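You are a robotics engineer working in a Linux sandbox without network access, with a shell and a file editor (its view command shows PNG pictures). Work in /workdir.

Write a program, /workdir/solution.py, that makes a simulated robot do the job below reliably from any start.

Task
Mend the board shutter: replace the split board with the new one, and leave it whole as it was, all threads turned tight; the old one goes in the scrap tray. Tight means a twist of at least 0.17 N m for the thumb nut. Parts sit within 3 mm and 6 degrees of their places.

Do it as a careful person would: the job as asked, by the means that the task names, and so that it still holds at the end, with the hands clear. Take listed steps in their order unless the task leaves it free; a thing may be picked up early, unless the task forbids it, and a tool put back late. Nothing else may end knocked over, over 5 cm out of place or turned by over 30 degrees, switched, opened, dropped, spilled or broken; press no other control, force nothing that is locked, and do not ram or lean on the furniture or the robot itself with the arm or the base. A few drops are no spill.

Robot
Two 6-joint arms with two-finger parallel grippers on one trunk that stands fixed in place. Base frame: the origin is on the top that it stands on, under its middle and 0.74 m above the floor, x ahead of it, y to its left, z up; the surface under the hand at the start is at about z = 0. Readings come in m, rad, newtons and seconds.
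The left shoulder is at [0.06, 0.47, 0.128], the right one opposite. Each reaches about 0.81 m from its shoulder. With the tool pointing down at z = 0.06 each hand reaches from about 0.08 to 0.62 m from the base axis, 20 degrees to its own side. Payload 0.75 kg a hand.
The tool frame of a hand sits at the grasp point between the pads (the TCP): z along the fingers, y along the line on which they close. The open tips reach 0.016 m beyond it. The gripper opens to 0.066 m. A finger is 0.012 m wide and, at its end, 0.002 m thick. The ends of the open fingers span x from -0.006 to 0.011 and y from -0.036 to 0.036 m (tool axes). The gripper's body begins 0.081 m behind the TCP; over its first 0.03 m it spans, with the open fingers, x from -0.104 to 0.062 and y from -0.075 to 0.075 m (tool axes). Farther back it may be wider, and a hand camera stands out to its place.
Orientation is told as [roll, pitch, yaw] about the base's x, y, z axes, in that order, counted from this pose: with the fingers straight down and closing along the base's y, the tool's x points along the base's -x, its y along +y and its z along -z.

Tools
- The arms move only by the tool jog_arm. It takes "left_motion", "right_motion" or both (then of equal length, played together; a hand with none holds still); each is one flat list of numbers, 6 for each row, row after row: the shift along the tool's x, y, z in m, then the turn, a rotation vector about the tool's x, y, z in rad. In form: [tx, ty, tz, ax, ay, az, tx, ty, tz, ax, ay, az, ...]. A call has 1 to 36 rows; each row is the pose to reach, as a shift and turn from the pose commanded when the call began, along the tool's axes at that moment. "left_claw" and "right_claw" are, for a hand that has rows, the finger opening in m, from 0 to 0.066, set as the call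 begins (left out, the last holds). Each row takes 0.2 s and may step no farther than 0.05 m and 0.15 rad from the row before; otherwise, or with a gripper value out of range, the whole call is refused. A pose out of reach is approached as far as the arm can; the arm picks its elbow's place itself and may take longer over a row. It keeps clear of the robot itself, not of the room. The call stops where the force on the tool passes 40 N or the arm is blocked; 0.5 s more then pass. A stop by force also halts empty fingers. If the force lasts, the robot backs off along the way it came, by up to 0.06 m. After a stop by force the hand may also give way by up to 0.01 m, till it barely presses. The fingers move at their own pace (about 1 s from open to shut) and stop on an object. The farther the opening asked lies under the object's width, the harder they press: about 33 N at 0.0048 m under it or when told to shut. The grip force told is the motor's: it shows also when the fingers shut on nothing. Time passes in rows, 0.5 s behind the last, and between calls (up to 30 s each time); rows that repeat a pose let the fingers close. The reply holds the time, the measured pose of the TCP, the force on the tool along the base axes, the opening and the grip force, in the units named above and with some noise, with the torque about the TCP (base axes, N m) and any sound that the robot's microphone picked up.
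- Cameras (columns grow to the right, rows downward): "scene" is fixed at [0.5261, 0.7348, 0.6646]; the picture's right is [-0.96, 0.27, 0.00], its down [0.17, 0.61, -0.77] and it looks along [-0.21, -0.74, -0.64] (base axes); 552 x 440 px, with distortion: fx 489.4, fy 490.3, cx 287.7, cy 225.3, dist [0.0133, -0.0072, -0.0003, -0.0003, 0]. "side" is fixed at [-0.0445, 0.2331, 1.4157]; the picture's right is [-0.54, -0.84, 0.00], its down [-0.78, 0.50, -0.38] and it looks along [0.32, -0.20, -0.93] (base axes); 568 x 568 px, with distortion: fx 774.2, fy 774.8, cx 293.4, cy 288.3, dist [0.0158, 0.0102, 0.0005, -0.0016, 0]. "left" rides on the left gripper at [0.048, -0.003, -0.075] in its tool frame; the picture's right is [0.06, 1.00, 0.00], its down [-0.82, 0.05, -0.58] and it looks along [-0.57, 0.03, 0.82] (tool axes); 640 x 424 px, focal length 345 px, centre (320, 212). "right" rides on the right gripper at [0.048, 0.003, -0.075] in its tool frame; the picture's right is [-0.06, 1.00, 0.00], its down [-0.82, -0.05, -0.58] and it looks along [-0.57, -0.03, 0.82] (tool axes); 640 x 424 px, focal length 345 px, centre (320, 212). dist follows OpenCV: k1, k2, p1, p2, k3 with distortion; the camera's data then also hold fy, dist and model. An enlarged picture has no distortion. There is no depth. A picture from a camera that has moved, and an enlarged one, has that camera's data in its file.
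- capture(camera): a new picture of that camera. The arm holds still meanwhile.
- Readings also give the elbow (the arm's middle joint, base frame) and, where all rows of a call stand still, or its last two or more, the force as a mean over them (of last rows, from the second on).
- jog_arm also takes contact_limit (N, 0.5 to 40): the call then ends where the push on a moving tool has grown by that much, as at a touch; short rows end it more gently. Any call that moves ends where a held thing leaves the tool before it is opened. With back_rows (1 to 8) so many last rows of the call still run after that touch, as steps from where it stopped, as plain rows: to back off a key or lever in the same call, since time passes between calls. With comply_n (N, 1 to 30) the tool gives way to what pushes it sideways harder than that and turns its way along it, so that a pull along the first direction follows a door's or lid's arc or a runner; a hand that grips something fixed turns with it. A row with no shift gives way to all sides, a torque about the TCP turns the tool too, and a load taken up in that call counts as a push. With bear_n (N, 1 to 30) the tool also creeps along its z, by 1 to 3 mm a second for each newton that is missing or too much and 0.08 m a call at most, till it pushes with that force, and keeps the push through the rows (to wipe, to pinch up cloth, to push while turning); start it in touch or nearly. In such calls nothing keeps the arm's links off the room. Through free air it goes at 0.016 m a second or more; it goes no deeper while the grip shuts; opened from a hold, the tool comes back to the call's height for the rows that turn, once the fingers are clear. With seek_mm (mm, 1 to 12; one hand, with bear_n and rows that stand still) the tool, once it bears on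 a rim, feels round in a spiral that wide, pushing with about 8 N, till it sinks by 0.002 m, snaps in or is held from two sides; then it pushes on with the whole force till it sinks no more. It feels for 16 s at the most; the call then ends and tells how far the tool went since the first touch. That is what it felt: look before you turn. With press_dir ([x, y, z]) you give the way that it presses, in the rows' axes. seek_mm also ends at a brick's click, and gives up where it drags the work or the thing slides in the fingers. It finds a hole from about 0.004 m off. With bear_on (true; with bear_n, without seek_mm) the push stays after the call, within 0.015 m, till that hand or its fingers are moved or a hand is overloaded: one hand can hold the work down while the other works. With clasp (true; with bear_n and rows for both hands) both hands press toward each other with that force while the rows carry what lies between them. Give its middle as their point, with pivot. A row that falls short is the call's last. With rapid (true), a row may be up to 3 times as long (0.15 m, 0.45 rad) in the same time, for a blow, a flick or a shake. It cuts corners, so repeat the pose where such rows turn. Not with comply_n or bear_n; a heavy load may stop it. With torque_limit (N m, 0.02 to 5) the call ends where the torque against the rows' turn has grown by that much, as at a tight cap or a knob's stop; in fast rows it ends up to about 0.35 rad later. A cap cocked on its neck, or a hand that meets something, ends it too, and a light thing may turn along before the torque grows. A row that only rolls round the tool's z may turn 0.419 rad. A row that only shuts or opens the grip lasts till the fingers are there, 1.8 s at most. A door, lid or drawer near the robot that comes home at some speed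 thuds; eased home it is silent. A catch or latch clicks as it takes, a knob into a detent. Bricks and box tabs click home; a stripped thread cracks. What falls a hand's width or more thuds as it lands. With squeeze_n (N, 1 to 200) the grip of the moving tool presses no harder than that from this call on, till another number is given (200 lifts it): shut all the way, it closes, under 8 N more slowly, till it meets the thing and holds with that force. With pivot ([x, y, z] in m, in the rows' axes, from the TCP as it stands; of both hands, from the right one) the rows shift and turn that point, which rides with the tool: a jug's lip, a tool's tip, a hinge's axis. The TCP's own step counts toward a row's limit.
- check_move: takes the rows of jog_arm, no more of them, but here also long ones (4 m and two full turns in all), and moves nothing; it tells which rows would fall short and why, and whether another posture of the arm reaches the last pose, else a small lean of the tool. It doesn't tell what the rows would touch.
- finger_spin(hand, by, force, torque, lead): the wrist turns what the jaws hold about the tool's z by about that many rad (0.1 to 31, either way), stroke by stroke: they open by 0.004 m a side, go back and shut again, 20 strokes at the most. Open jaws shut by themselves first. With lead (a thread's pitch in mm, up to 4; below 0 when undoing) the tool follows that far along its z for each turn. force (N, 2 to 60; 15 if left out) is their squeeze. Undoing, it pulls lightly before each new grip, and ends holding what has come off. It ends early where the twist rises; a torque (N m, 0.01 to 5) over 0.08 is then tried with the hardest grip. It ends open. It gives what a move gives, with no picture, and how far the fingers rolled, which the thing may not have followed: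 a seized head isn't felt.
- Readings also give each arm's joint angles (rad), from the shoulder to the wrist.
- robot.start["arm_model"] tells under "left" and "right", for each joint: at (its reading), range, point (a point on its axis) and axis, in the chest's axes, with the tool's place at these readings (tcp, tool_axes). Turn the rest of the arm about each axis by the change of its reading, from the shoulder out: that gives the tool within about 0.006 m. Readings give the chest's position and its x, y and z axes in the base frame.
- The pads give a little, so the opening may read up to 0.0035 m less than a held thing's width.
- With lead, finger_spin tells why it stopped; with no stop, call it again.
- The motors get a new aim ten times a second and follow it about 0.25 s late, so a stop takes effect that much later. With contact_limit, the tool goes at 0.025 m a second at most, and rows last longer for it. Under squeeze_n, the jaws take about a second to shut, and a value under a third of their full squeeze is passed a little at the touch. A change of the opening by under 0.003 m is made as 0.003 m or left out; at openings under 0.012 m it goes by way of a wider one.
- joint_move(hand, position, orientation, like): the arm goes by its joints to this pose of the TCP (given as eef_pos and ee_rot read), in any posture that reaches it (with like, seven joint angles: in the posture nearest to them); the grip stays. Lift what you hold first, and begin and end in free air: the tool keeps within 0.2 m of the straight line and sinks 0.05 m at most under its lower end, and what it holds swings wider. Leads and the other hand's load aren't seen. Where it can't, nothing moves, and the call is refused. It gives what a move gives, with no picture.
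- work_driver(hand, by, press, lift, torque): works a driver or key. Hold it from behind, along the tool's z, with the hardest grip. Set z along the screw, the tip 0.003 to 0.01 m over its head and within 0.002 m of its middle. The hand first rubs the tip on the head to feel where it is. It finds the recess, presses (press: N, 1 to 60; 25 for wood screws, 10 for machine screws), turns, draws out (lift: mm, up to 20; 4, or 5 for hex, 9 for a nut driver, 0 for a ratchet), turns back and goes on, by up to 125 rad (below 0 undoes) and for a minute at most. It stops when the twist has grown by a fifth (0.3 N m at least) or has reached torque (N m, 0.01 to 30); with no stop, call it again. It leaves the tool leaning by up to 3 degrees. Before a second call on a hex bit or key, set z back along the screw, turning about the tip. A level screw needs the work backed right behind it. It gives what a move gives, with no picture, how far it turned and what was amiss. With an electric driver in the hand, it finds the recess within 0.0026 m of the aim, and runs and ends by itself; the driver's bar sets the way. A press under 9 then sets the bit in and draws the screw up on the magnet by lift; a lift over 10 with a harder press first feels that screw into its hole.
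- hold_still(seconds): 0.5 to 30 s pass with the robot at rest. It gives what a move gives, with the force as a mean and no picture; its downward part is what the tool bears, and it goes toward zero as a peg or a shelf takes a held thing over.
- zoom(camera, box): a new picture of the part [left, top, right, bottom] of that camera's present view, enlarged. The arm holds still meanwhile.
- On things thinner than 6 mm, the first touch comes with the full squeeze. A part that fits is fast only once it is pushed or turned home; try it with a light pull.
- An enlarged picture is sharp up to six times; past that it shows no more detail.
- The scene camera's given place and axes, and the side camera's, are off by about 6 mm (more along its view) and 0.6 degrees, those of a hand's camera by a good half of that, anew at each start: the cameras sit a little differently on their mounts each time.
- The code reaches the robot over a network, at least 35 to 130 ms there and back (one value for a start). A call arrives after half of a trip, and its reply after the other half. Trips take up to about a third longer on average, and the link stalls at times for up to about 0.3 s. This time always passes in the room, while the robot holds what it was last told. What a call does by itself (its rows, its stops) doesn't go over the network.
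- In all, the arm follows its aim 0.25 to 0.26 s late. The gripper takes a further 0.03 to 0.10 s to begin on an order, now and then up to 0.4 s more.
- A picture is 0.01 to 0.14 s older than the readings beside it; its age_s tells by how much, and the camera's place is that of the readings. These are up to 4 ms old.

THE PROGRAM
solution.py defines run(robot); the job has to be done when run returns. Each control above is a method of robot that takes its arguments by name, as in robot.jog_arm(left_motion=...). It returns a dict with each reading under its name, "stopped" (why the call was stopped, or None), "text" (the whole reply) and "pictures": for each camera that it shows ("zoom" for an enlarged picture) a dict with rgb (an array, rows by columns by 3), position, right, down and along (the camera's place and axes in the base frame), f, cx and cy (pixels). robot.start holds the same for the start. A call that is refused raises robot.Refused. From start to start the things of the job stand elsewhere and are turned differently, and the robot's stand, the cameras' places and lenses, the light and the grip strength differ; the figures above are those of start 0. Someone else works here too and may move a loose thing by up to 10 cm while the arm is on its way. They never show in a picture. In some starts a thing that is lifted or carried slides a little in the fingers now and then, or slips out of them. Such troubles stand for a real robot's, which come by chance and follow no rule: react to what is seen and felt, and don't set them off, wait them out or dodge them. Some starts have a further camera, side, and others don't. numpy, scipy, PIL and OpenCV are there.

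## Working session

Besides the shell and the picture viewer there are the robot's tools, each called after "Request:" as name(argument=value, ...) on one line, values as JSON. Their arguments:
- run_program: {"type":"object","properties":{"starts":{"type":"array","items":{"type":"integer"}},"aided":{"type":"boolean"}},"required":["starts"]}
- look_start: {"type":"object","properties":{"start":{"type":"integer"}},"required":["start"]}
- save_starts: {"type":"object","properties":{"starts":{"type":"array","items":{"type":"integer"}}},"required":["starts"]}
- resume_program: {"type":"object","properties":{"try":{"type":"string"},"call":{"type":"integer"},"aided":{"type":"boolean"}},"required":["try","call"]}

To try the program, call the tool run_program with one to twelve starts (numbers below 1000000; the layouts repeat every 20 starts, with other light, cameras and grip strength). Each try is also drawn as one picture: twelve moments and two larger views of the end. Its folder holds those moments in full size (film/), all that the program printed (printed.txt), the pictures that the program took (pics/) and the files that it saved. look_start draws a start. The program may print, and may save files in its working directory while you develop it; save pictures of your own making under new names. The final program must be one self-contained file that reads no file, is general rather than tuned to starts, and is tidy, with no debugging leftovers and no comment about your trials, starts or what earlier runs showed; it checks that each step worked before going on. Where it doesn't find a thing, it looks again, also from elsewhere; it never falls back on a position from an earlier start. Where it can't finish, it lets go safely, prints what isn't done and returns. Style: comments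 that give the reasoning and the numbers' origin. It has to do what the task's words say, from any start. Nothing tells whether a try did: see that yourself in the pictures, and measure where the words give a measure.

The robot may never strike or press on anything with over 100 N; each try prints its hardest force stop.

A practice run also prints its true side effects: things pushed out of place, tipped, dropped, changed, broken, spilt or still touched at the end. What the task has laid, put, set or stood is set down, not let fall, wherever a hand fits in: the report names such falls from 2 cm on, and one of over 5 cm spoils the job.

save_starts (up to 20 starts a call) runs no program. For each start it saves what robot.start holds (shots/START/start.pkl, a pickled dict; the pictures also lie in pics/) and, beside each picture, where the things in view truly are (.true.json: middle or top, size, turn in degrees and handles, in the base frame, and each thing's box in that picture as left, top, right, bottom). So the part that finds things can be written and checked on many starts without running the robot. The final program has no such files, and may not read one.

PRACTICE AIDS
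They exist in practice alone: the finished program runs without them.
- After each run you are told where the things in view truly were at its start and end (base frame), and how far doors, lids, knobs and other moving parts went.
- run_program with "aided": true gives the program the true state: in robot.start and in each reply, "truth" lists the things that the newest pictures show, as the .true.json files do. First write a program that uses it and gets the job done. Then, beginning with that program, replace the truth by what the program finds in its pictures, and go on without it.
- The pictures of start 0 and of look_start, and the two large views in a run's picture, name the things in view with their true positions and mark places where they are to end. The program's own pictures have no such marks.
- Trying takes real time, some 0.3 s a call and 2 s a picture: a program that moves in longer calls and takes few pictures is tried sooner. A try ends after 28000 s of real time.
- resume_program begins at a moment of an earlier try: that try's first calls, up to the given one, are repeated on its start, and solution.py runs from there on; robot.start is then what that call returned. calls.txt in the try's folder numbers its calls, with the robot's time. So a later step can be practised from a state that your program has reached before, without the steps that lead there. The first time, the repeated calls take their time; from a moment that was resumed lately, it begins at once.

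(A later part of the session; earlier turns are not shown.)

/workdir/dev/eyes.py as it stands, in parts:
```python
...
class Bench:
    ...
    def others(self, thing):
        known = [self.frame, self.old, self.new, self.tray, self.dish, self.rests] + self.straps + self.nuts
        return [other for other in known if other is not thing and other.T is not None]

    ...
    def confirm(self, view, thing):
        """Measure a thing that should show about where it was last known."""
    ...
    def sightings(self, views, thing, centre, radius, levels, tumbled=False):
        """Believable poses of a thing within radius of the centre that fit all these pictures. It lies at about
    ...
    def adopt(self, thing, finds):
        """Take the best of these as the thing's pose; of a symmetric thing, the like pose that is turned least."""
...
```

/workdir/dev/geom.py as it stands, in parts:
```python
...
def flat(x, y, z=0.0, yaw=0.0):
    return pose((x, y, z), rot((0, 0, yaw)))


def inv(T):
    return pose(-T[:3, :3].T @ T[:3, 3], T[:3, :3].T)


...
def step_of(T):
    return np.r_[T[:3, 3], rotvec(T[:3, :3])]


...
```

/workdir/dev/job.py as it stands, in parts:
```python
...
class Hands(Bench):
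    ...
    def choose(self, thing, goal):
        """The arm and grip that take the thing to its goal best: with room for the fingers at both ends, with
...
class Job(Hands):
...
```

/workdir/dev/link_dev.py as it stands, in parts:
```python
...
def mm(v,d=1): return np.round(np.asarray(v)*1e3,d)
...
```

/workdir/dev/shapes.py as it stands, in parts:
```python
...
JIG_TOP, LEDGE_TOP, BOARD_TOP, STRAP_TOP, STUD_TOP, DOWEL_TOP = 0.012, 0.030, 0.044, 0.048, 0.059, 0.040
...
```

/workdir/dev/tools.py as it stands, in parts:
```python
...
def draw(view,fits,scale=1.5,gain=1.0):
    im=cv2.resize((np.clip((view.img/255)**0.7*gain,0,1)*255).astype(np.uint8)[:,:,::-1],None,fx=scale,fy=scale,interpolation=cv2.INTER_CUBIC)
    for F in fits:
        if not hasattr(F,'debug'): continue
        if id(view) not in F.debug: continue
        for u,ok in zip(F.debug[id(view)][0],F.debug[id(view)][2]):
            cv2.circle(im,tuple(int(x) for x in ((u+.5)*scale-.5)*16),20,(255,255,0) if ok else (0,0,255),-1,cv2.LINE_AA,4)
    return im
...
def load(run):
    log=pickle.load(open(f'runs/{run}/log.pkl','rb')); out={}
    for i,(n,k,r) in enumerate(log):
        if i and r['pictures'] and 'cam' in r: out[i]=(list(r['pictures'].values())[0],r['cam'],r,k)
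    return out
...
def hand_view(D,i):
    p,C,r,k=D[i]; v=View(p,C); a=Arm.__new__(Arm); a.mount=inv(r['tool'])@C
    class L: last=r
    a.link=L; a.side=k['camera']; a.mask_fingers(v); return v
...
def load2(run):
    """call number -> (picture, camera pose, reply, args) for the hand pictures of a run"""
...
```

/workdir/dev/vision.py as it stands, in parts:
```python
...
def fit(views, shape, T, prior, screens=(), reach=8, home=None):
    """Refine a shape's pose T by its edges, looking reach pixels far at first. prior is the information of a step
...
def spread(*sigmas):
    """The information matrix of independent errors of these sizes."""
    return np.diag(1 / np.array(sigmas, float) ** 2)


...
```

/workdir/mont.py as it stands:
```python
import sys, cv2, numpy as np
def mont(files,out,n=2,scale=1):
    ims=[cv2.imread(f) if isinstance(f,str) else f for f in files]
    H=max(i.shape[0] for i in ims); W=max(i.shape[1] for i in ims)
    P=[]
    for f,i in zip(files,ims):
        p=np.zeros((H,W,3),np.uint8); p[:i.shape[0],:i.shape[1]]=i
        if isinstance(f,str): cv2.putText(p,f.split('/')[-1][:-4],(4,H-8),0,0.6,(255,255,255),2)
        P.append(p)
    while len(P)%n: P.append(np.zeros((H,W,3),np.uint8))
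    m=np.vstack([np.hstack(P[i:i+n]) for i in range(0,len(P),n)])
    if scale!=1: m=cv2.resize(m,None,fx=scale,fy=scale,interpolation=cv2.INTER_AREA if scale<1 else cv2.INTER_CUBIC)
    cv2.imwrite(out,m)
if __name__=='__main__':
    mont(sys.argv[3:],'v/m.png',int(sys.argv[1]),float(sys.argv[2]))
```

```bash
cd /workdir; grep -h "shutter 0\|shutter 1" runs/013_*/out.txt | cut -c1-70; cat > dev/off.py <<'E'
"""offline helpers"""
from dev.job import *
from dev.tools import load2, hand_view, draw
from mont import mont
import pickle,time,io
class FakeRobot:
    def __init__(s,n): s.start=pickle.load(open(f'/workdir/shots/{n%20}/start.pkl','rb'))
def bench(n,y0):
    import os; cwd=os.getcwd(); os.chdir('/tmp/dry'); job=Job(FakeRobot(n)); os.chdir(cwd)
    job.link.say=lambda *a: print(*a); job.link.show=lambda *a: None
    for a in job.arms: a.base=inv(flat(0.3,y0))
    job.frame.T=np.eye(4)
    for t in [job.old]+job.straps+job.nuts: t.T=t.place
    job.tray.T=flat(.17,.235,.012); job.dish.T=flat(0,-.31,.012); job.rests.T=flat(0,.325,.012); job.new.T=job.new.spot=flat(.171,-.22,.024)
    return job
E
cat > /tmp/a.py <<'E'
from dev.off import *
for n,y0 in((0,-.055),(2,-.005)):
    job=bench(n,y0); t0=time.time()
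    for t in job.nuts+job.straps+[job.old]:
        print(t.name,end=' '); job.choose(t,t.rest); t.T=t.rest
    for t in [job.new]+job.straps+job.nuts:
        print(t.name,end=' '); job.choose(t,t.place); t.T=t.place
    print(time.time()-t0)
job=bench(5,-.055)
for t in job.nuts: t.T=flat(t.place[0,3],np.sign(t.place[1,3])*.148,BOARD_TOP)
D,log=load2('013_start5'); views=[hand_view(D,i) for i in(198,200,202)]
t=job.straps[0]; t0=time.time()
finds=job.sightings(views,t,(0,.19),.17,(.016,BOARD_TOP),True); print(time.time()-t0)
job.adopt(t,finds); print(mm(step_of(t.T))); job.choose(t,t.rest)
best=max(finds,key=lambda f:f.merit); ims=[draw(v,[best],1) for v in views]
D,log=load2('013_start4'); v=hand_view(D,325); t.T=flat(.0012,.1043,.0487); job.confirm(v,t)
ims.append(draw(v,[fit([v],t.shape,t.T,spread(*[.001]*3,*[.01]*3),job.others(t))],1))
mont(ims,'v/m.png',2)
E
python3 - < /tmp/a.py
```

```text
4 t6 shutter 0.78 293 [  302.4   -64.3     0.2     2.4   -19.7 -3139.3
4 t6 shutter 0.66 232 [  291.4   -43.5    -1.1    -6.4    19.6 -3137.9
4 t6 shutter 0.70 247 [ 296.8  -59.8    0.4    5.1   10.5 3134.3]
4 t6 shutter 0.72 273 [ 302.7  -39.6   -0.4    0.4  -12.2 3139.7]
4 t6 shutter 0.62 219 [ 303.5  -16.7    0.6    2.4    8.7 3132.6]
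4 t6 shutter 0.70 378 [298.5 -60.4  -0.1  -1.6   0.4   0.2]
4 t6 shutter 0.71 386 [297.7   0.   -1.2   3.8   3.4   3. ]
4 t6 shutter 0.83 454 [  296.3   -47.6    -2.8    -5.3    17.1 -3137. 
4 t6 shutter 0.65 245 [ 304.6  -33.    -0.8    0.1  -30.8 3135.5]
4 t6 shutter 0.75 407 [ 300.1  -58.5   -0.2    2.6    6.5 3139. ]
4 t6 shutter 0.86 448 [  303.1   -53.5     0.6     6.9    -0.2 -3135. 
4 t6 shutter 0.66 358 [ 298.7  -46.3   -1.7   -8.9    2.  3141.3]
near right nut   chose right cost 0.12 grip 0 [ 0.   0.  19.5] lean 0 0 room 2.5
far right nut   chose right cost 0.31 grip 0 [ 0.   0.  19.5] lean 0 0 room 2.5
near left nut   chose left cost 0.38 grip 0 [ 0.   0.  19.5] lean 0 0 room 2.5
far left nut   chose left cost 0.65 grip 0 [ 0.   0.  19.5] lean 0 0 room 2.5
left strap   chose left cost 0.30 grip 0 [-32.5   0.   12. ] lean 0 0 room 1.0
right strap   chose right cost 0.08 grip 0 [-32.5   0.   12. ] lean 0 0 room 1.0
split board   chose left cost 0.59 grip 0 [ 0. 25. 19.] lean 0 0 room 4.8
new board   chose right cost 0.26 grip 32 [  0. -25.  19.] lean 0 0 room 15.0
left strap   chose left cost 0.30 grip 0 [-32.5   0.   12. ] lean 0 0 room 4.0
right strap   chose right cost 0.08 grip 0 [-32.5   0.   12. ] lean 0 0 room 7.0
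near right nut   chose right cost 0.12 grip 0 [ 0.   0.  19.5] lean 0 0 room 4.5
far right nut   chose right cost 0.31 grip 0 [ 0.   0.  19.5] lean 0 0 room 4.5
near left nut   chose left cost 0.38 grip 0 [ 0.   0.  19.5] lean 0 0 room 4.5
far left nut   chose left cost 0.65 grip 0 [ 0.   0.  19.5] lean 0 0 room 4.5
2.9863274097442627
near right nut   chose right cost 0.23 grip 0 [ 0.   0.  19.5] lean 0 0 room 2.5
far right nut   chose right cost 0.43 grip 0 [ 0.   0.  19.5] lean 0 0 room 2.5
near left nut   chose left cost 0.25 grip 0 [ 0.   0.  19.5] lean 0 0 room 2.5
far left nut   chose left cost 0.46 grip 0 [ 0.   0.  19.5] lean 0 0 room 2.5
left strap   chose left cost 0.19 grip 0 [-32.5   0.   12. ] lean 0 0 room 1.0
right strap   chose right cost 0.17 grip 0 [-32.5   0.   12. ] lean 0 0 room 1.0
split board   chose left cost 0.41 grip 0 [ 0. 25. 19.] lean 0 0 room 4.8
new board   chose right cost 0.38 grip 32 [  0. -25.  19.] lean 0 0 room 15.0
left strap   chose left cost 0.19 grip 0 [-32.5   0.   12. ] lean 0 0 room 4.0
right strap   chose right cost 0.17 grip 0 [-32.5   0.   12. ] lean 0 0 room 7.0
near right nut   chose right cost 0.23 grip 0 [ 0.   0.  19.5] lean 0 0 room 4.5
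far right nut   chose right cost 0.43 grip 0 [ 0.   0.  19.5] lean 0 0 room 4.5
near left nut   chose left cost 0.25 grip 0 [ 0.   0.  19.5] lean 0 0 room 4.5
far left nut   chose left cost 0.46 grip 0 [ 0.   0.  19.5] lean 0 0 room 4.5
3.5573973655700684
  scan left strap [('0.58', 213, 26, 198.0, 191.0, 32.0, 46), ('0.54', 219, 27, 195.0, 174.0, 35.0, 50), ('0.48', 227, 22, 189.0, 148.0, 42.0, 51)]
18.748908042907715
[  0. 105.  44.   0.   0.   0.]
  chose left cost 0.30 grip 0 [-32.5   0.   12. ] lean 0 0 room 1.0Traceback (most recent call last):
  File "<stdin>", line 15, in <module>
ValueError: max() iterable argument is empty
```

View /workdir/v/m.png

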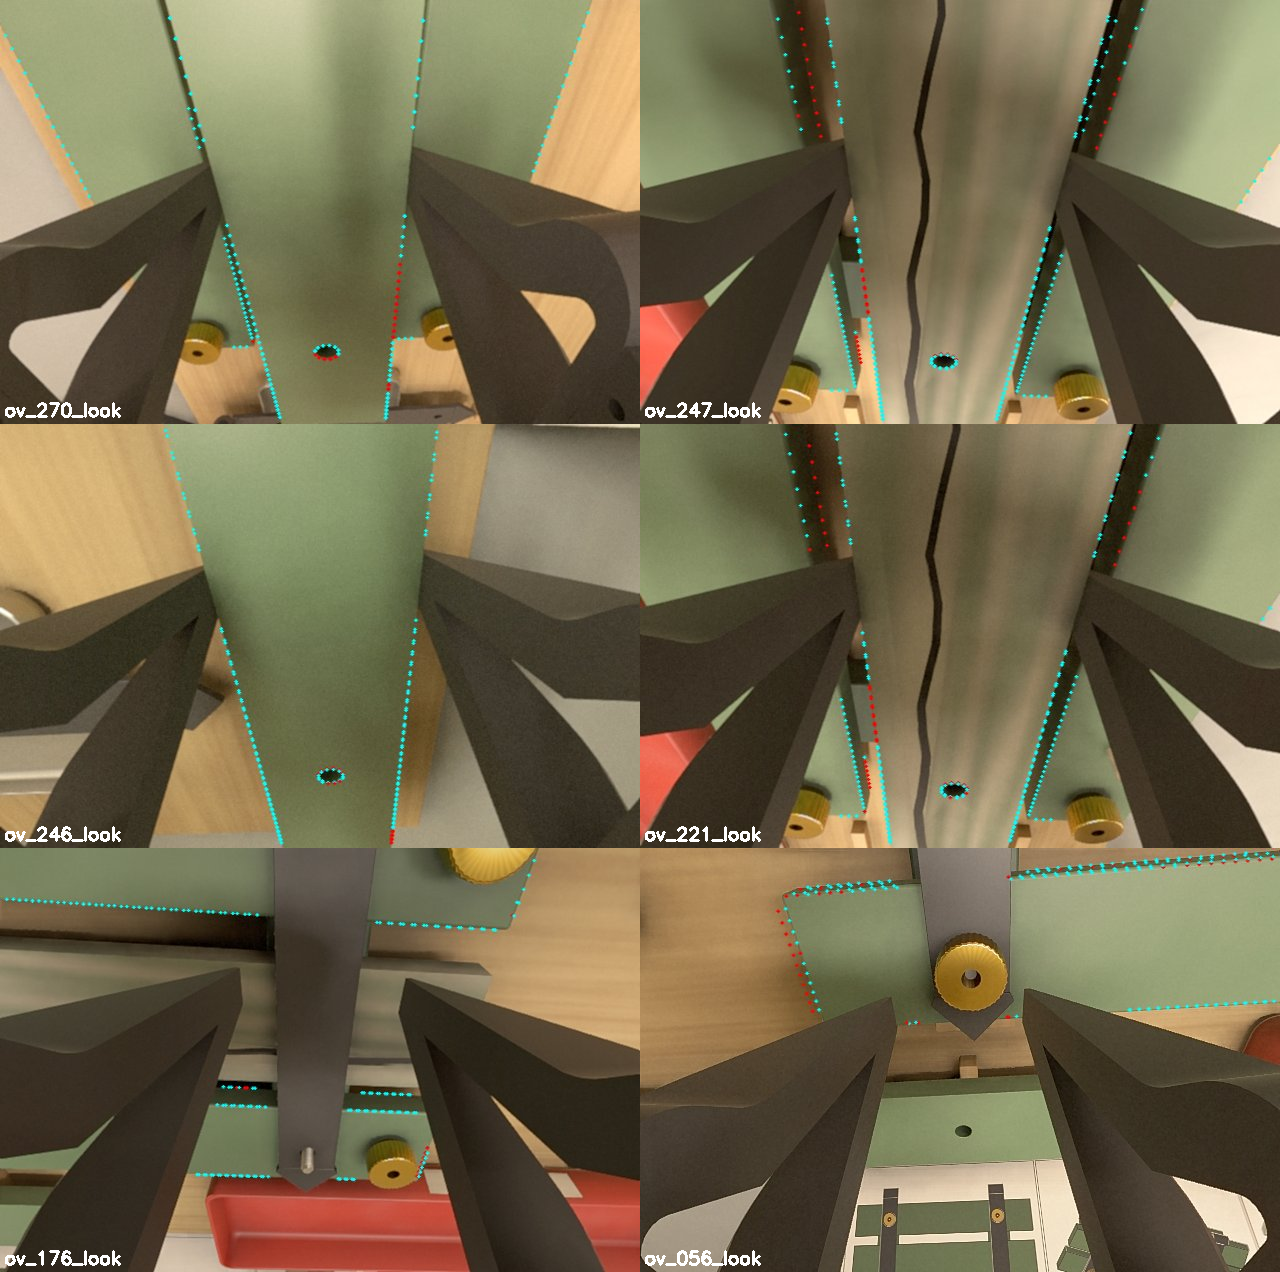

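```bash
cd /workdir; ls; wc -l dev/*.py; cat mk build.py; cat /tmp/a.py
```

```text
build.py
ck
dev
dev_v1
ed.py
mk
mont.py
pics
rep.py
runs
shots
solution.py
solution_v1.py
start0
v
   327 dev/arm.py
    31 dev/base0.py
    28 dev/e1.py
   177 dev/eyes.py
    71 dev/fingerfit.py
   110 dev/geom.py
   425 dev/job.py
    44 dev/kinfit0.py
    28 dev/link_dev.py
    15 dev/off.py
    51 dev/posefit0.py
    54 dev/run_dev.py
   167 dev/shapes.py
    55 dev/tools.py
    14 dev/view0.py
   345 dev/vision.py
    29 dev/x2.py
    21 dev/x3.py
    52 dev/x4.py
    37 dev/x5.py
    63 dev/x_common.py
  2144 total
python3 build.py geom link_dev vision shapes arm eyes job run_dev
import sys,re
out=''
for m in sys.argv[1:]:
    t=open(f'dev/{m}.py').read()
    out+=re.sub(r'^from dev\..*\n','',t,flags=re.M)
open('solution.py','w').write(out)
compile(out,'solution.py','exec')
from dev.off import *
for n,y0 in((0,-.055),(2,-.005)):
    job=bench(n,y0); t0=time.time()
    for t in job.nuts+job.straps+[job.old]:
        print(t.name,end=' '); job.choose(t,t.rest); t.T=t.rest
    for t in [job.new]+job.straps+job.nuts:
        print(t.name,end=' '); job.choose(t,t.place); t.T=t.place
    print(time.time()-t0)
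job=bench(5,-.055)
for t in job.nuts: t.T=flat(t.place[0,3],np.sign(t.place[1,3])*.148,BOARD_TOP)
D,log=load2('013_start5'); views=[hand_view(D,i) for i in(198,200,202)]
t=job.straps[0]; t0=time.time()
finds=job.sightings(views,t,(0,.19),.17,(.016,BOARD_TOP),True); print(time.time()-t0)
job.adopt(t,finds); print(mm(step_of(t.T))); job.choose(t,t.rest)
best=max(finds,key=lambda f:f.merit); ims=[draw(v,[best],1) for v in views]
D,log=load2('013_start4'); v=hand_view(D,325); t.T=flat(.0012,.1043,.0487); job.confirm(v,t)
ims.append(draw(v,[fit([v],t.shape,t.T,spread(*[.001]*3,*[.01]*3),job.others(t))],1))
mont(ims,'v/m.png',2)
```

```bash
cd /workdir; cat dev/geom.py dev/link_dev.py dev/vision.py
```

```text
import numpy as np
import cv2
from scipy.spatial.transform import Rotation

MM = 0.001
DEG = np.pi / 180
DOWN = np.diag([-1.0, 1.0, -1.0])  # tool axes with the fingers straight down, closing along y


class Trouble(Exception):
    """A step can't be finished."""


class Lost(Exception):
    """A thing has left the fingers, or isn't where it should be; it has to be taken up anew."""


# ---------------------------------------------------------------- rigid poses (4 x 4 matrices)

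def pose(p=(0, 0, 0), R=None):
    T = np.eye(4)
    T[:3, 3] = p
    if R is not None:
        T[:3, :3] = R
    return T


def rot(w):
    return Rotation.from_rotvec(np.array(w, float)).as_matrix()


def rotvec(R):
    return Rotation.from_matrix(R).as_rotvec()


def flat(x, y, z=0.0, yaw=0.0):
    return pose((x, y, z), rot((0, 0, yaw)))


def inv(T):
    return pose(-T[:3, :3].T @ T[:3, 3], T[:3, :3].T)


def apply(T, X):
    return np.asarray(X, float) @ T[:3, :3].T + T[:3, 3]


def nudge(v):
    """The pose of a six-number step: shift, then rotation vector."""
    return pose(v[:3], rot(v[3:]))


def step_of(T):
    return np.r_[T[:3, 3], rotvec(T[:3, :3])]


def yaw_of(T):
    return np.arctan2(T[1, 0], T[0, 0])


def tilt_of(T):
    return np.arccos(np.clip(T[2, 2], -1, 1))


def levelled(T):
    return flat(*T[:3, 3], yaw_of(T))


def near(A, B, shift, turn):
    """Whether two poses differ by less than this shift and this turn."""
    step = step_of(inv(A) @ B)
    return np.linalg.norm(step[:3]) < shift and np.linalg.norm(step[3:]) < turn


def unit(v):
    v = np.asarray(v, float)
    return v / np.maximum(np.linalg.norm(v, axis=-1, keepdims=True), 1e-12)


def wrap(a, period=2 * np.pi):
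    return (a + period / 2) % period - period / 2


def tool_at(x, y, z, yaw=0.0):
    return flat(x, y, z, yaw) @ pose(R=DOWN)


def heading(H):
    """The yaw of a tool that points down."""
    return yaw_of(H @ pose(R=DOWN))


def lean_of(H):
    """The angle between a tool's fingers and straight down."""
    return np.pi - tilt_of(H)


def raised(T, by):
    return pose((0, 0, by)) @ T


def backed(H, by):
    return H @ pose((0, 0, -by))


def between(start, end, stride):
    """Poses along the straight way, stride apart and turning by 0.11 rad at most (a row may turn 0.15)."""
    step = step_of(inv(start) @ end)
    n = int(max(np.linalg.norm(step[:3]) / stride, np.linalg.norm(step[3:]) / 0.11)) + 1
    return [start @ nudge(step * (i + 1) / n) for i in range(n)]
from dev.geom import *
import pickle, time, os
np.set_printoptions(suppress=True,linewidth=220)
def mm(v,d=1): return np.round(np.asarray(v)*1e3,d)
class Link:
    def __init__(s,robot):
        s.robot=robot; s.last=dict(robot.start); s.n=0; s.log=[]; s.out=open('out.txt','w'); s.shots=0
    def call(s,name,**k):
        r=getattr(s.robot,name)(**k); s.n+=1
        s.last.update(r)
        pics={c:{a:b for a,b in p.items() if a!='rgb'} for c,p in r.get('pictures',{}).items()}
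        s.log.append((name,k,{a:b for a,b in dict(s.last,pictures=pics).items() if a not in('arm_model','text')}))
        extra=[l for l in r['text'].split('\n') if 'ound' in l or 'heard' in l]
        if r['stopped'] or extra: s.say('   !',name,r['stopped'],*extra)
        return r
    def say(s,*a): print(s.n,'t%.0f'%s.last['time'],*a,file=s.out,flush=True)
    def show(s,view,fits,tag):
        im=(np.clip((view.img/255)**0.7,0,1)*255).astype(np.uint8)[:,:,::-1].copy()
        for F in fits:
            if not hasattr(F,'debug'): continue
            if id(view) not in F.debug: continue
            for u,ok in zip(F.debug[id(view)][0],F.debug[id(view)][2]):
                cv2.circle(im,tuple(int(x) for x in u*16),18,(255,255,0) if ok else (0,0,255),-1,cv2.LINE_AA,4)
        os.makedirs('ov',exist_ok=True); s.shots+=1
        cv2.imwrite('ov_%03d_%s.jpg'%(s.n,tag.replace(' ','_')),im,[cv2.IMWRITE_JPEG_QUALITY,85])
    def note(s,**k):
        if s.log: s.log[-1][2].update(k)
    def save(s): pickle.dump(s.log,open('log.pkl','wb'))
from dev.geom import *


# ---------------------------------------------------------------- pictures and edges

def greenness(c):
    return (c[..., 1] - c[..., 0]) / (c[..., 1] + c[..., 0] + 12)


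def blueness(c):
    return (c[..., 2] + 3) / (c.sum(-1) + 9)


def brightness(c):
    return np.log(c.sum(-1) / 3 + 12)


def goldness(c):
    return (c[..., 0] - c[..., 2]) / (c[..., 0] + c[..., 2] + 20)


# For each kind of edge: colour measures, one of which falls from the inside to the outside by at least so much
# (a negative number: it rises). Only differences across an edge are used, so a colour cast drops out.
KINDS = {
    'green': [(greenness, 0.05)],
    'paint': [(greenness, 0.05), (brightness, 0.15)],
    'red': [(greenness, -0.12)],
    'bright': [(brightness, 0.12)],
    'pale': [(brightness, 0.05)],
    'dark': [(brightness, -0.2)],
    'rim': [(brightness, -0.15), (brightness, 0.15)],
    'gold': [(goldness, 0.1)],
    'iron': [(blueness, 0.022), (brightness, -0.25), (greenness, -0.045)],
    'steel': [(blueness, 0.03)],
    'worn': [(greenness, 0.04), (brightness, 0.2)],
}


def contrast(kind, inside, outside):
    """The step between two colours, in units of the least that counts as an edge of this kind."""
    return np.max([(measure(inside) - measure(outside)) / least for measure, least in KINDS[kind]], 0)


class View:
    """One picture, freed of distortion, and where its camera stood."""

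    def __init__(self, pic, camera):
        self.camera = camera
        self.f = pic['f']
        self.c = np.array([pic['cx'], pic['cy']]) - 0.5  # pixel centres lie on whole numbers here
        self.img = pic['rgb'].astype(np.float32)
        self.h, self.w = self.img.shape[:2]
        if pic.get('dist') is not None:
            K = [np.array([[self.f, 0, self.c[0]], [0, fy, self.c[1]], [0, 0, 1]]) for fy in (pic.get('fy', self.f), self.f)]
            self.img = cv2.undistort(self.img, K[0], np.array(pic['dist'], float), None, K[1])
        self.free = np.ones((self.h, self.w), bool)
        self.shows_shutter = self.shows_held = False

    def project(self, Y):
        return Y[..., :2] / np.maximum(Y[..., 2:], 1e-3) * self.f + self.c

    def sees(self, Y, margin=4):
        uv = self.project(Y)
        ok = (Y[..., 2] > 0.02) & (uv > margin).all(-1) & (uv < (self.w - 1 - margin, self.h - 1 - margin)).all(-1)
        ij = np.where(ok[..., None], np.rint(uv), 0).astype(int)
        return ok & self.free[ij[..., 1], ij[..., 0]]

    def sample(self, uv):
        grid = uv.reshape(len(uv), -1, 2).astype(np.float32)
        out = cv2.remap(self.img, grid, None, cv2.INTER_LINEAR, borderMode=cv2.BORDER_REPLICATE)
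        return out.reshape(uv.shape[:-1] + (3,))

    def find_edges(self, uv, normal, kinds, reach):
        """Along each normal, the offset in pixels of the nearest good edge of its kind, and whether there is one."""
        n = len(uv)
        s = np.arange(-np.ceil(reach) - 4, np.ceil(reach) + 4.01, 0.5)
        side = np.c_[-normal[:, 1], normal[:, 0]]
        across = uv[:, None] + s[:, None] * normal[:, None]
        colour = self.sample(across[:, :, None] + np.arange(-2, 3)[:, None] * side[:, None, None]).mean(2)
        fall = np.zeros((n, len(s)))
        for kind in set(kinds):
            c = colour[kinds == kind]
            fall[kinds == kind, 4:-4] = contrast(kind, c[:, :-8], c[:, 8:])
        slope = np.zeros((n, len(s)))
        slope[:, 2:-2] = np.linalg.norm(colour[:, 4:] - colour[:, :-4], axis=2)
        peak = (slope >= np.roll(slope, 1, 1)) & (slope > np.roll(slope, -1, 1)) & (slope > 4) & (np.abs(s) <= reach)
        score = np.where(peak & (fall > 1), np.minimum(fall, 2.5) * np.exp(-(s / reach) ** 2), 0)
        k = np.clip(score.argmax(1), 4, len(s) - 5)
        i = np.arange(n)
        a, b, c = slope[i, k - 1], slope[i, k], slope[i, k + 1]
        fine = 0.25 * (a - c) / np.minimum(a - 2 * b + c, -1e-6)
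        return s[k] + np.clip(fine, -0.5, 0.5), score.max(1) > 0


class Edges:
    """Points on a thing's edges: place, direction along the edge, a direction out of the thing, kind and weight."""

    def __init__(self):
        self.rows = []

    def add(self, X, along, out, kind, sigma):
        """One edge. Its points share most of their error (sigma, in m), so together they count as few."""
        self.rows.append((X, np.broadcast_to(along, X.shape), np.broadcast_to(out, X.shape),
                          np.full(len(X), kind, 'U8'), np.full(len(X), sigma), np.full(len(X), len(self.rows))))

    def line(self, a, b, out, kind, sigma, gap=0.004):
        a, b = np.asarray(a, float), np.asarray(b, float)
        n = max(int(np.linalg.norm(b - a) / gap), 2)
        self.add(a + (b - a) * ((np.arange(n) + 0.5) / n)[:, None], unit(b - a), out, kind, sigma)

    def ring(self, centre, r, kind, sigma, n=12):
        a = 2 * np.pi * (np.arange(n) + 0.5) / n
        out = np.c_[np.cos(a), np.sin(a), 0 * a]
        self.add(np.asarray(centre) + r * out, np.c_[-out[:, 1], out[:, 0], 0 * a], out, kind, sigma)

    def rod(self, eye, a, b, r, kind, sigma, n=24):
        """A cylinder's outline: two lines where the sight grazes it, the far rim of an end that shows and the
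        near rim of one that doesn't, which its shadow blurs."""
        a, b = np.asarray(a, float), np.asarray(b, float)
        axis = unit(b - a)
        aside = np.cross(axis, eye - a)
        v = unit(aside)
        u = np.cross(v, axis)
        half = np.arccos(min(r / max(np.linalg.norm(aside), 1e-6), 1))  # of the wall that faces the eye
        for end, way in ((a, -axis), (b, axis)):
            shows = (eye - end) @ way > 0
            middle, span, count = (np.pi, np.pi - half, n) if shows else (0, half, n // 2)
            if span > 0.3:
                angles = middle + span * (2 * (np.arange(count)[:, None] + 0.5) / count - 1)
                out = np.cos(angles) * u + np.sin(angles) * v
                self.add(end + r * out, np.cross(axis, out), out, kind, sigma if shows else 2.5 * sigma)
        for sign in (-1, 1) if half > 0.3 else ():
            out = np.cos(half) * u + sign * np.sin(half) * v
            self.line(a + r * out, b + r * out, out, kind, 2 * sigma)

    def omit(self, eye, lo, hi):
        """Drop the points so far whose line of sight meets this box, before them or behind."""
        shown = [~blocked(eye, 2 * row[0] - eye, lo, hi) for row in self.rows]
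        self.rows = [tuple(column[keep] for column in row) for row, keep in zip(self.rows, shown)]

    def slab(self, eye, f, lo, hi, kind, sigma, bevel, corner=0.003, creases=False):
        """A box seen from above: its top edges against the background or, where a side shows, that side's foot."""
        for axis in (0, 1):
            for sign, at in ((-1, lo[axis]), (1, hi[axis])):
                out = np.eye(3)[axis] * sign
                a, b = np.array(lo, float), np.array(hi, float)
                a[axis] = b[axis] = at
                a[1 - axis] += corner
                b[1 - axis] -= corner
                front, height = (eye[axis] - at) * sign, eye[2] - hi[2]
                # A rounded edge shows its outline a little inside the sharp corner.
                slant = np.arctan2(abs(front), abs(height))
                inset = bevel * (1 - 1 / (np.cos(slant) + np.sin(slant)))
                side_px = f * (hi[2] - lo[2]) * front / (front ** 2 + height ** 2)
                if side_px < 0.5:
                    shift = inset * (out + [0, 0, 1])
                    self.line([*a[:2], hi[2]] - shift, [*b[:2], hi[2]] - shift, out, kind, sigma)
                else:
                    shift = inset * (out - [0, 0, 1])
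                    blurred = 2 if side_px > 4 else 6
                    self.line([*a[:2], lo[2]] - shift, [*b[:2], lo[2]] - shift, out, kind, blurred * sigma)
                    if creases and side_px > 4:
                        shift = 0.3 * bevel * (out + [0, 0, 1])
                        self.line([*a[:2], hi[2]] - shift, [*b[:2], hi[2]] - shift, out, 'bright', 2 * sigma)


def outline(shape, eye, f):
    edges = Edges()
    shape.outline(edges, eye, f)
    return [np.concatenate(column) for column in zip(*edges.rows)]


def corners(lo, hi):
    return np.stack(np.meshgrid(*zip(lo, hi)), -1).reshape(8, 3)


def blocked(eye, X, lo, hi):
    """Whether the box lo..hi lies between each point X and the eye."""
    d = eye - X
    d = np.where(np.abs(d) < 1e-9, 1e-9, d)
    t0, t1 = (np.asarray(lo) - X) / d, (np.asarray(hi) - X) / d
    return np.maximum(np.minimum(t0, t1).max(1), 0) < np.minimum(np.maximum(t0, t1).min(1), 1)


class Fit:
    """A shape's pose, the information (inverse covariance) of a step in its own axes, and how many of the edge
    points that ought to show were found: their count, their share, and the count of those that fix it in the
    weaker of its two level directions."""

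    def __init__(self, T, info, count, share, least):
        self.T, self.info, self.count, self.share, self.least = T, info, count, share, least

    @property
    def merit(self):
        return self.count * self.share ** 2


def match(view, T, shape, screens, reach):
    """Pair the shape's visible edge points, at pose T, with edges in the picture."""
    M = inv(view.camera) @ T
    eye = inv(M)[:3, 3]
    X, along, out, kinds, sigma, group = outline(shape, eye, view.f)
    Y = apply(M, X)
    ok = view.sees(Y)
    for S, boxes in [(np.eye(4), shape.covers)] + [(inv(s.T) @ T, s.shape.boxes) for s in screens]:
        for lo, hi in boxes:
            ok &= ~blocked(apply(S, eye), apply(S, X), lo, hi)
    X, along, out, kinds, sigma, group, Y = (a[ok] for a in (X, along, out, kinds, sigma, group, Y))
    if len(X) < 6:
        return None
    uv = view.project(Y)
    t = unit(view.project(apply(M, X + 1e-4 * along)) - uv)
    normal = np.c_[t[:, 1], -t[:, 0]]
    normal *= np.sign(((view.project(apply(M, X + 1e-4 * out)) - uv) * normal).sum(1))[:, None]
    d, found = view.find_edges(uv, normal, kinds, reach)
    # An edge is good to 0.3 px plus its model's error, and counts as three independent points at most.
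    px = np.hypot(0.3, sigma * view.f / Y[:, 2])
    crowd = np.maximum(np.bincount(group)[group] / 3, 1)
    return (view, X, uv + d[:, None] * normal, normal), (out, found, px, crowd)


def misses(T, view, X, target, normal):
    """By how many pixels each point X misses its edge, followed by the change of that with a step of T."""
    M = inv(view.camera) @ T
    Y = apply(M, X)
    g = view.f / Y[:, 2:] * np.c_[normal, -(normal * Y[:, :2]).sum(1) / Y[:, 2]] @ M[:3, :3]
    return np.c_[((view.project(Y) - target) * normal).sum(1), g, np.cross(X, g)]


def fit(views, shape, T, prior, screens=(), reach=8, home=None):
    """Refine a shape's pose T by its edges, looking reach pixels far at first. prior is the information of a step
    from home (T, if left out); screens are things that may hide it."""
    home = T if home is None else home
    reaches = [r for r in (40, 25, 15, 8, 4) if r <= reach] + [2.5, 2.5]
    for reach in reaches:
        matches = [pairs for pairs in (match(view, T, shape, screens, reach) for view in views) if pairs]
        if not matches:
            return Fit(home, np.zeros((6, 6)), 0, 0.0, 0)
        out, found, px, crowd = map(np.concatenate, zip(*(facts for _, facts in matches)))
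        scale = np.maximum(px, reach / 4)
        for _ in range(4):
            rows = np.concatenate([misses(T, *pairs) for pairs, _ in matches])
            r, J = rows[:, 0], rows[:, 1:]
            w = found / (1 + (r / (1.5 * scale)) ** 2) ** 2 / (scale ** 2 * crowd)
            info = J.T @ (J * w[:, None])
            T = T @ nudge(-np.linalg.solve(info + prior, J.T @ (w * r) + prior @ step_of(inv(home) @ T)))
    good = found & (np.abs(r) < np.maximum(1.2, 2 * px))
    # A long thing that has slid along itself still matches most of its outline, so each way is judged by itself.
    facing = out[:, :2] ** 2
    shares = (good @ facing + 1) / (facing.sum(0) + 1.5)
    result = Fit(T, info, int(good.sum()), min(good.mean(), 1.15 * shares.min()), (good @ facing).min())
    result.debug = {id(p[0]): (p[0].project(apply(inv(p[0].camera) @ T, p[1])), p[2], g) for (p, _), g in zip(matches, np.split(good, np.cumsum([len(p[1]) for p, _ in matches])))}  # dev
    return result


def best_fit(views, shape, T, prior, screens=(), reach=8, home=None, tries=12):
    """A fit from T and, until one is clearly right, more of them from poses scattered as the prior allows."""
    home = T if home is None else home
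    best = fit(views, shape, T, prior, screens, reach, home)
    for step in np.random.default_rng(0).multivariate_normal(np.zeros(6), np.linalg.inv(prior), tries):
        if best.share > 0.85:
            break
        best = max(best, fit(views, shape, home @ nudge(step), prior, screens, reach, home), key=lambda f: f.merit)
    return best


def search(view, shape, centre, radius, screens=(), rolls=(), most=3):
    """The likeliest poses of a shape whose lowest point is at the centre's height, within radius of it: lying
    level, or rolled by one of these rotation vectors. The picture is laid flat on the plane of the shape's top,
    and the outline is slid and turned over it."""
    size = max(np.hypot(*np.abs(box).max(0)[:2]) for box in shape.boxes)
    cell = max(min(size / 12, 0.003), radius / 120)
    plane = centre[2] + shape.top
    n, pad = int(radius / cell), int(1.5 * size / cell) + 8
    ticks = np.arange(-n - pad, n + pad + 1) * cell
    ground = np.stack(np.meshgrid(centre[0] + ticks, centre[1] + ticks, [plane], indexing='ij'), -1)[:, :, 0]
    Y = apply(inv(view.camera), ground)
    colour = cv2.GaussianBlur(view.sample(view.project(Y)), (3, 3), 0.6)
    eye, seen = view.camera[:3, 3], view.sees(Y)
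    for screen in screens:
        for lo, hi in screen.shape.boxes:
            seen[seen] = ~blocked(apply(inv(screen.T), eye), apply(inv(screen.T), ground[seen]), lo, hi)
    seen = cv2.erode(np.uint8(seen), np.ones((5, 5))) > 0
    responses = {}

    def response(kind, k):
        # How much each cell looks like an edge that faces way k of 16; what is hidden counts as a weak maybe.
        if (kind, k) not in responses:
            d = np.rint(1.6 * np.array([np.cos(k * np.pi / 8), np.sin(k * np.pi / 8)])).astype(int)
            step = contrast(kind, np.roll(colour, d, (0, 1)), np.roll(colour, -d, (0, 1)))
            step = cv2.dilate(np.float32(np.clip(step / 2, -0.5, 1)), np.ones((2, 2)))
            responses[kind, k] = np.where(seen, step, np.float32(0.2))
        return responses[kind, k]

    def on_plane(X):
        return (eye + (X - eye) * (plane - eye[2]) / (X[:, 2:] - eye[2]) - centre)[:, :2]

    def scores(T):
        X, along, out, kinds = outline(shape, apply(inv(T), eye), 0)[:4]
        spots, along, out = (on_plane(apply(T, X + 1e-4 * d)) for d in (0, along, out))
        normal = (along - spots)[:, ::-1] * (1, -1)
        normal *= np.sign((normal * (out - spots)).sum(1))[:, None]
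        offsets = np.clip(np.rint(spots / cell).astype(int) + pad, 0, 2 * pad)
        ways = np.rint(np.arctan2(normal[:, 1], normal[:, 0]) * 8 / np.pi).astype(int) % 16
        some = range(0, len(X), len(X) // 90 + 1)
        total = np.zeros((2 * n + 1,) * 2, np.float32)
        for i in some:
            a, b = offsets[i]
            total += response(kinds[i], ways[i])[a:a + 2 * n + 1, b:b + 2 * n + 1]
        return total / len(some)

    poses = []
    for roll, period in [((0, 0, 0), shape.period)] + [(roll, 2 * np.pi) for roll in rolls]:
        lying = pose(R=rot(roll))
        lying = raised(lying, -min(apply(lying, corners(*box))[:, 2].min() for box in shape.boxes))
        turned = [flat(*centre, yaw) @ lying for yaw in np.arange(0, period + 1e-9, 1.5 * cell / size)]
        best, which = np.full((2 * n + 1,) * 2, -1.0, np.float32), np.zeros((2 * n + 1,) * 2, int)
        for k, T in enumerate(turned):
            score = scores(T)
            which[score > best] = k
            best = np.maximum(best, score)
        peaks = np.argwhere((best >= cv2.dilate(best, np.ones((7, 7)))) & (best > 0.25))
        for peak in sorted(peaks, key=lambda p: -best[tuple(p)])[:most]:
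            poses.append((best[tuple(peak)], flat(*(peak - n) * cell) @ turned[which[tuple(peak)]]))
    return [T for _, T in sorted(poses, key=lambda scored: -scored[0])[:most + len(rolls)]]


def spread(*sigmas):
    """The information matrix of independent errors of these sizes."""
    return np.diag(1 / np.array(sigmas, float) ** 2)


def adjoint(T):
    """Carries a step in the axes of T into the axes that T is given in."""
    R, p = T[:3, :3], T[:3, 3]
    A = np.zeros((6, 6))
    A[:3, :3] = A[3:, 3:] = R
    A[:3, 3:] = np.cross(p, R.T).T
    return A


def carried(info, T):
    """Information about a step in the axes of T, told for the axes that T is given in."""
    A = adjoint(inv(T))
    return A.T @ info @ A
```

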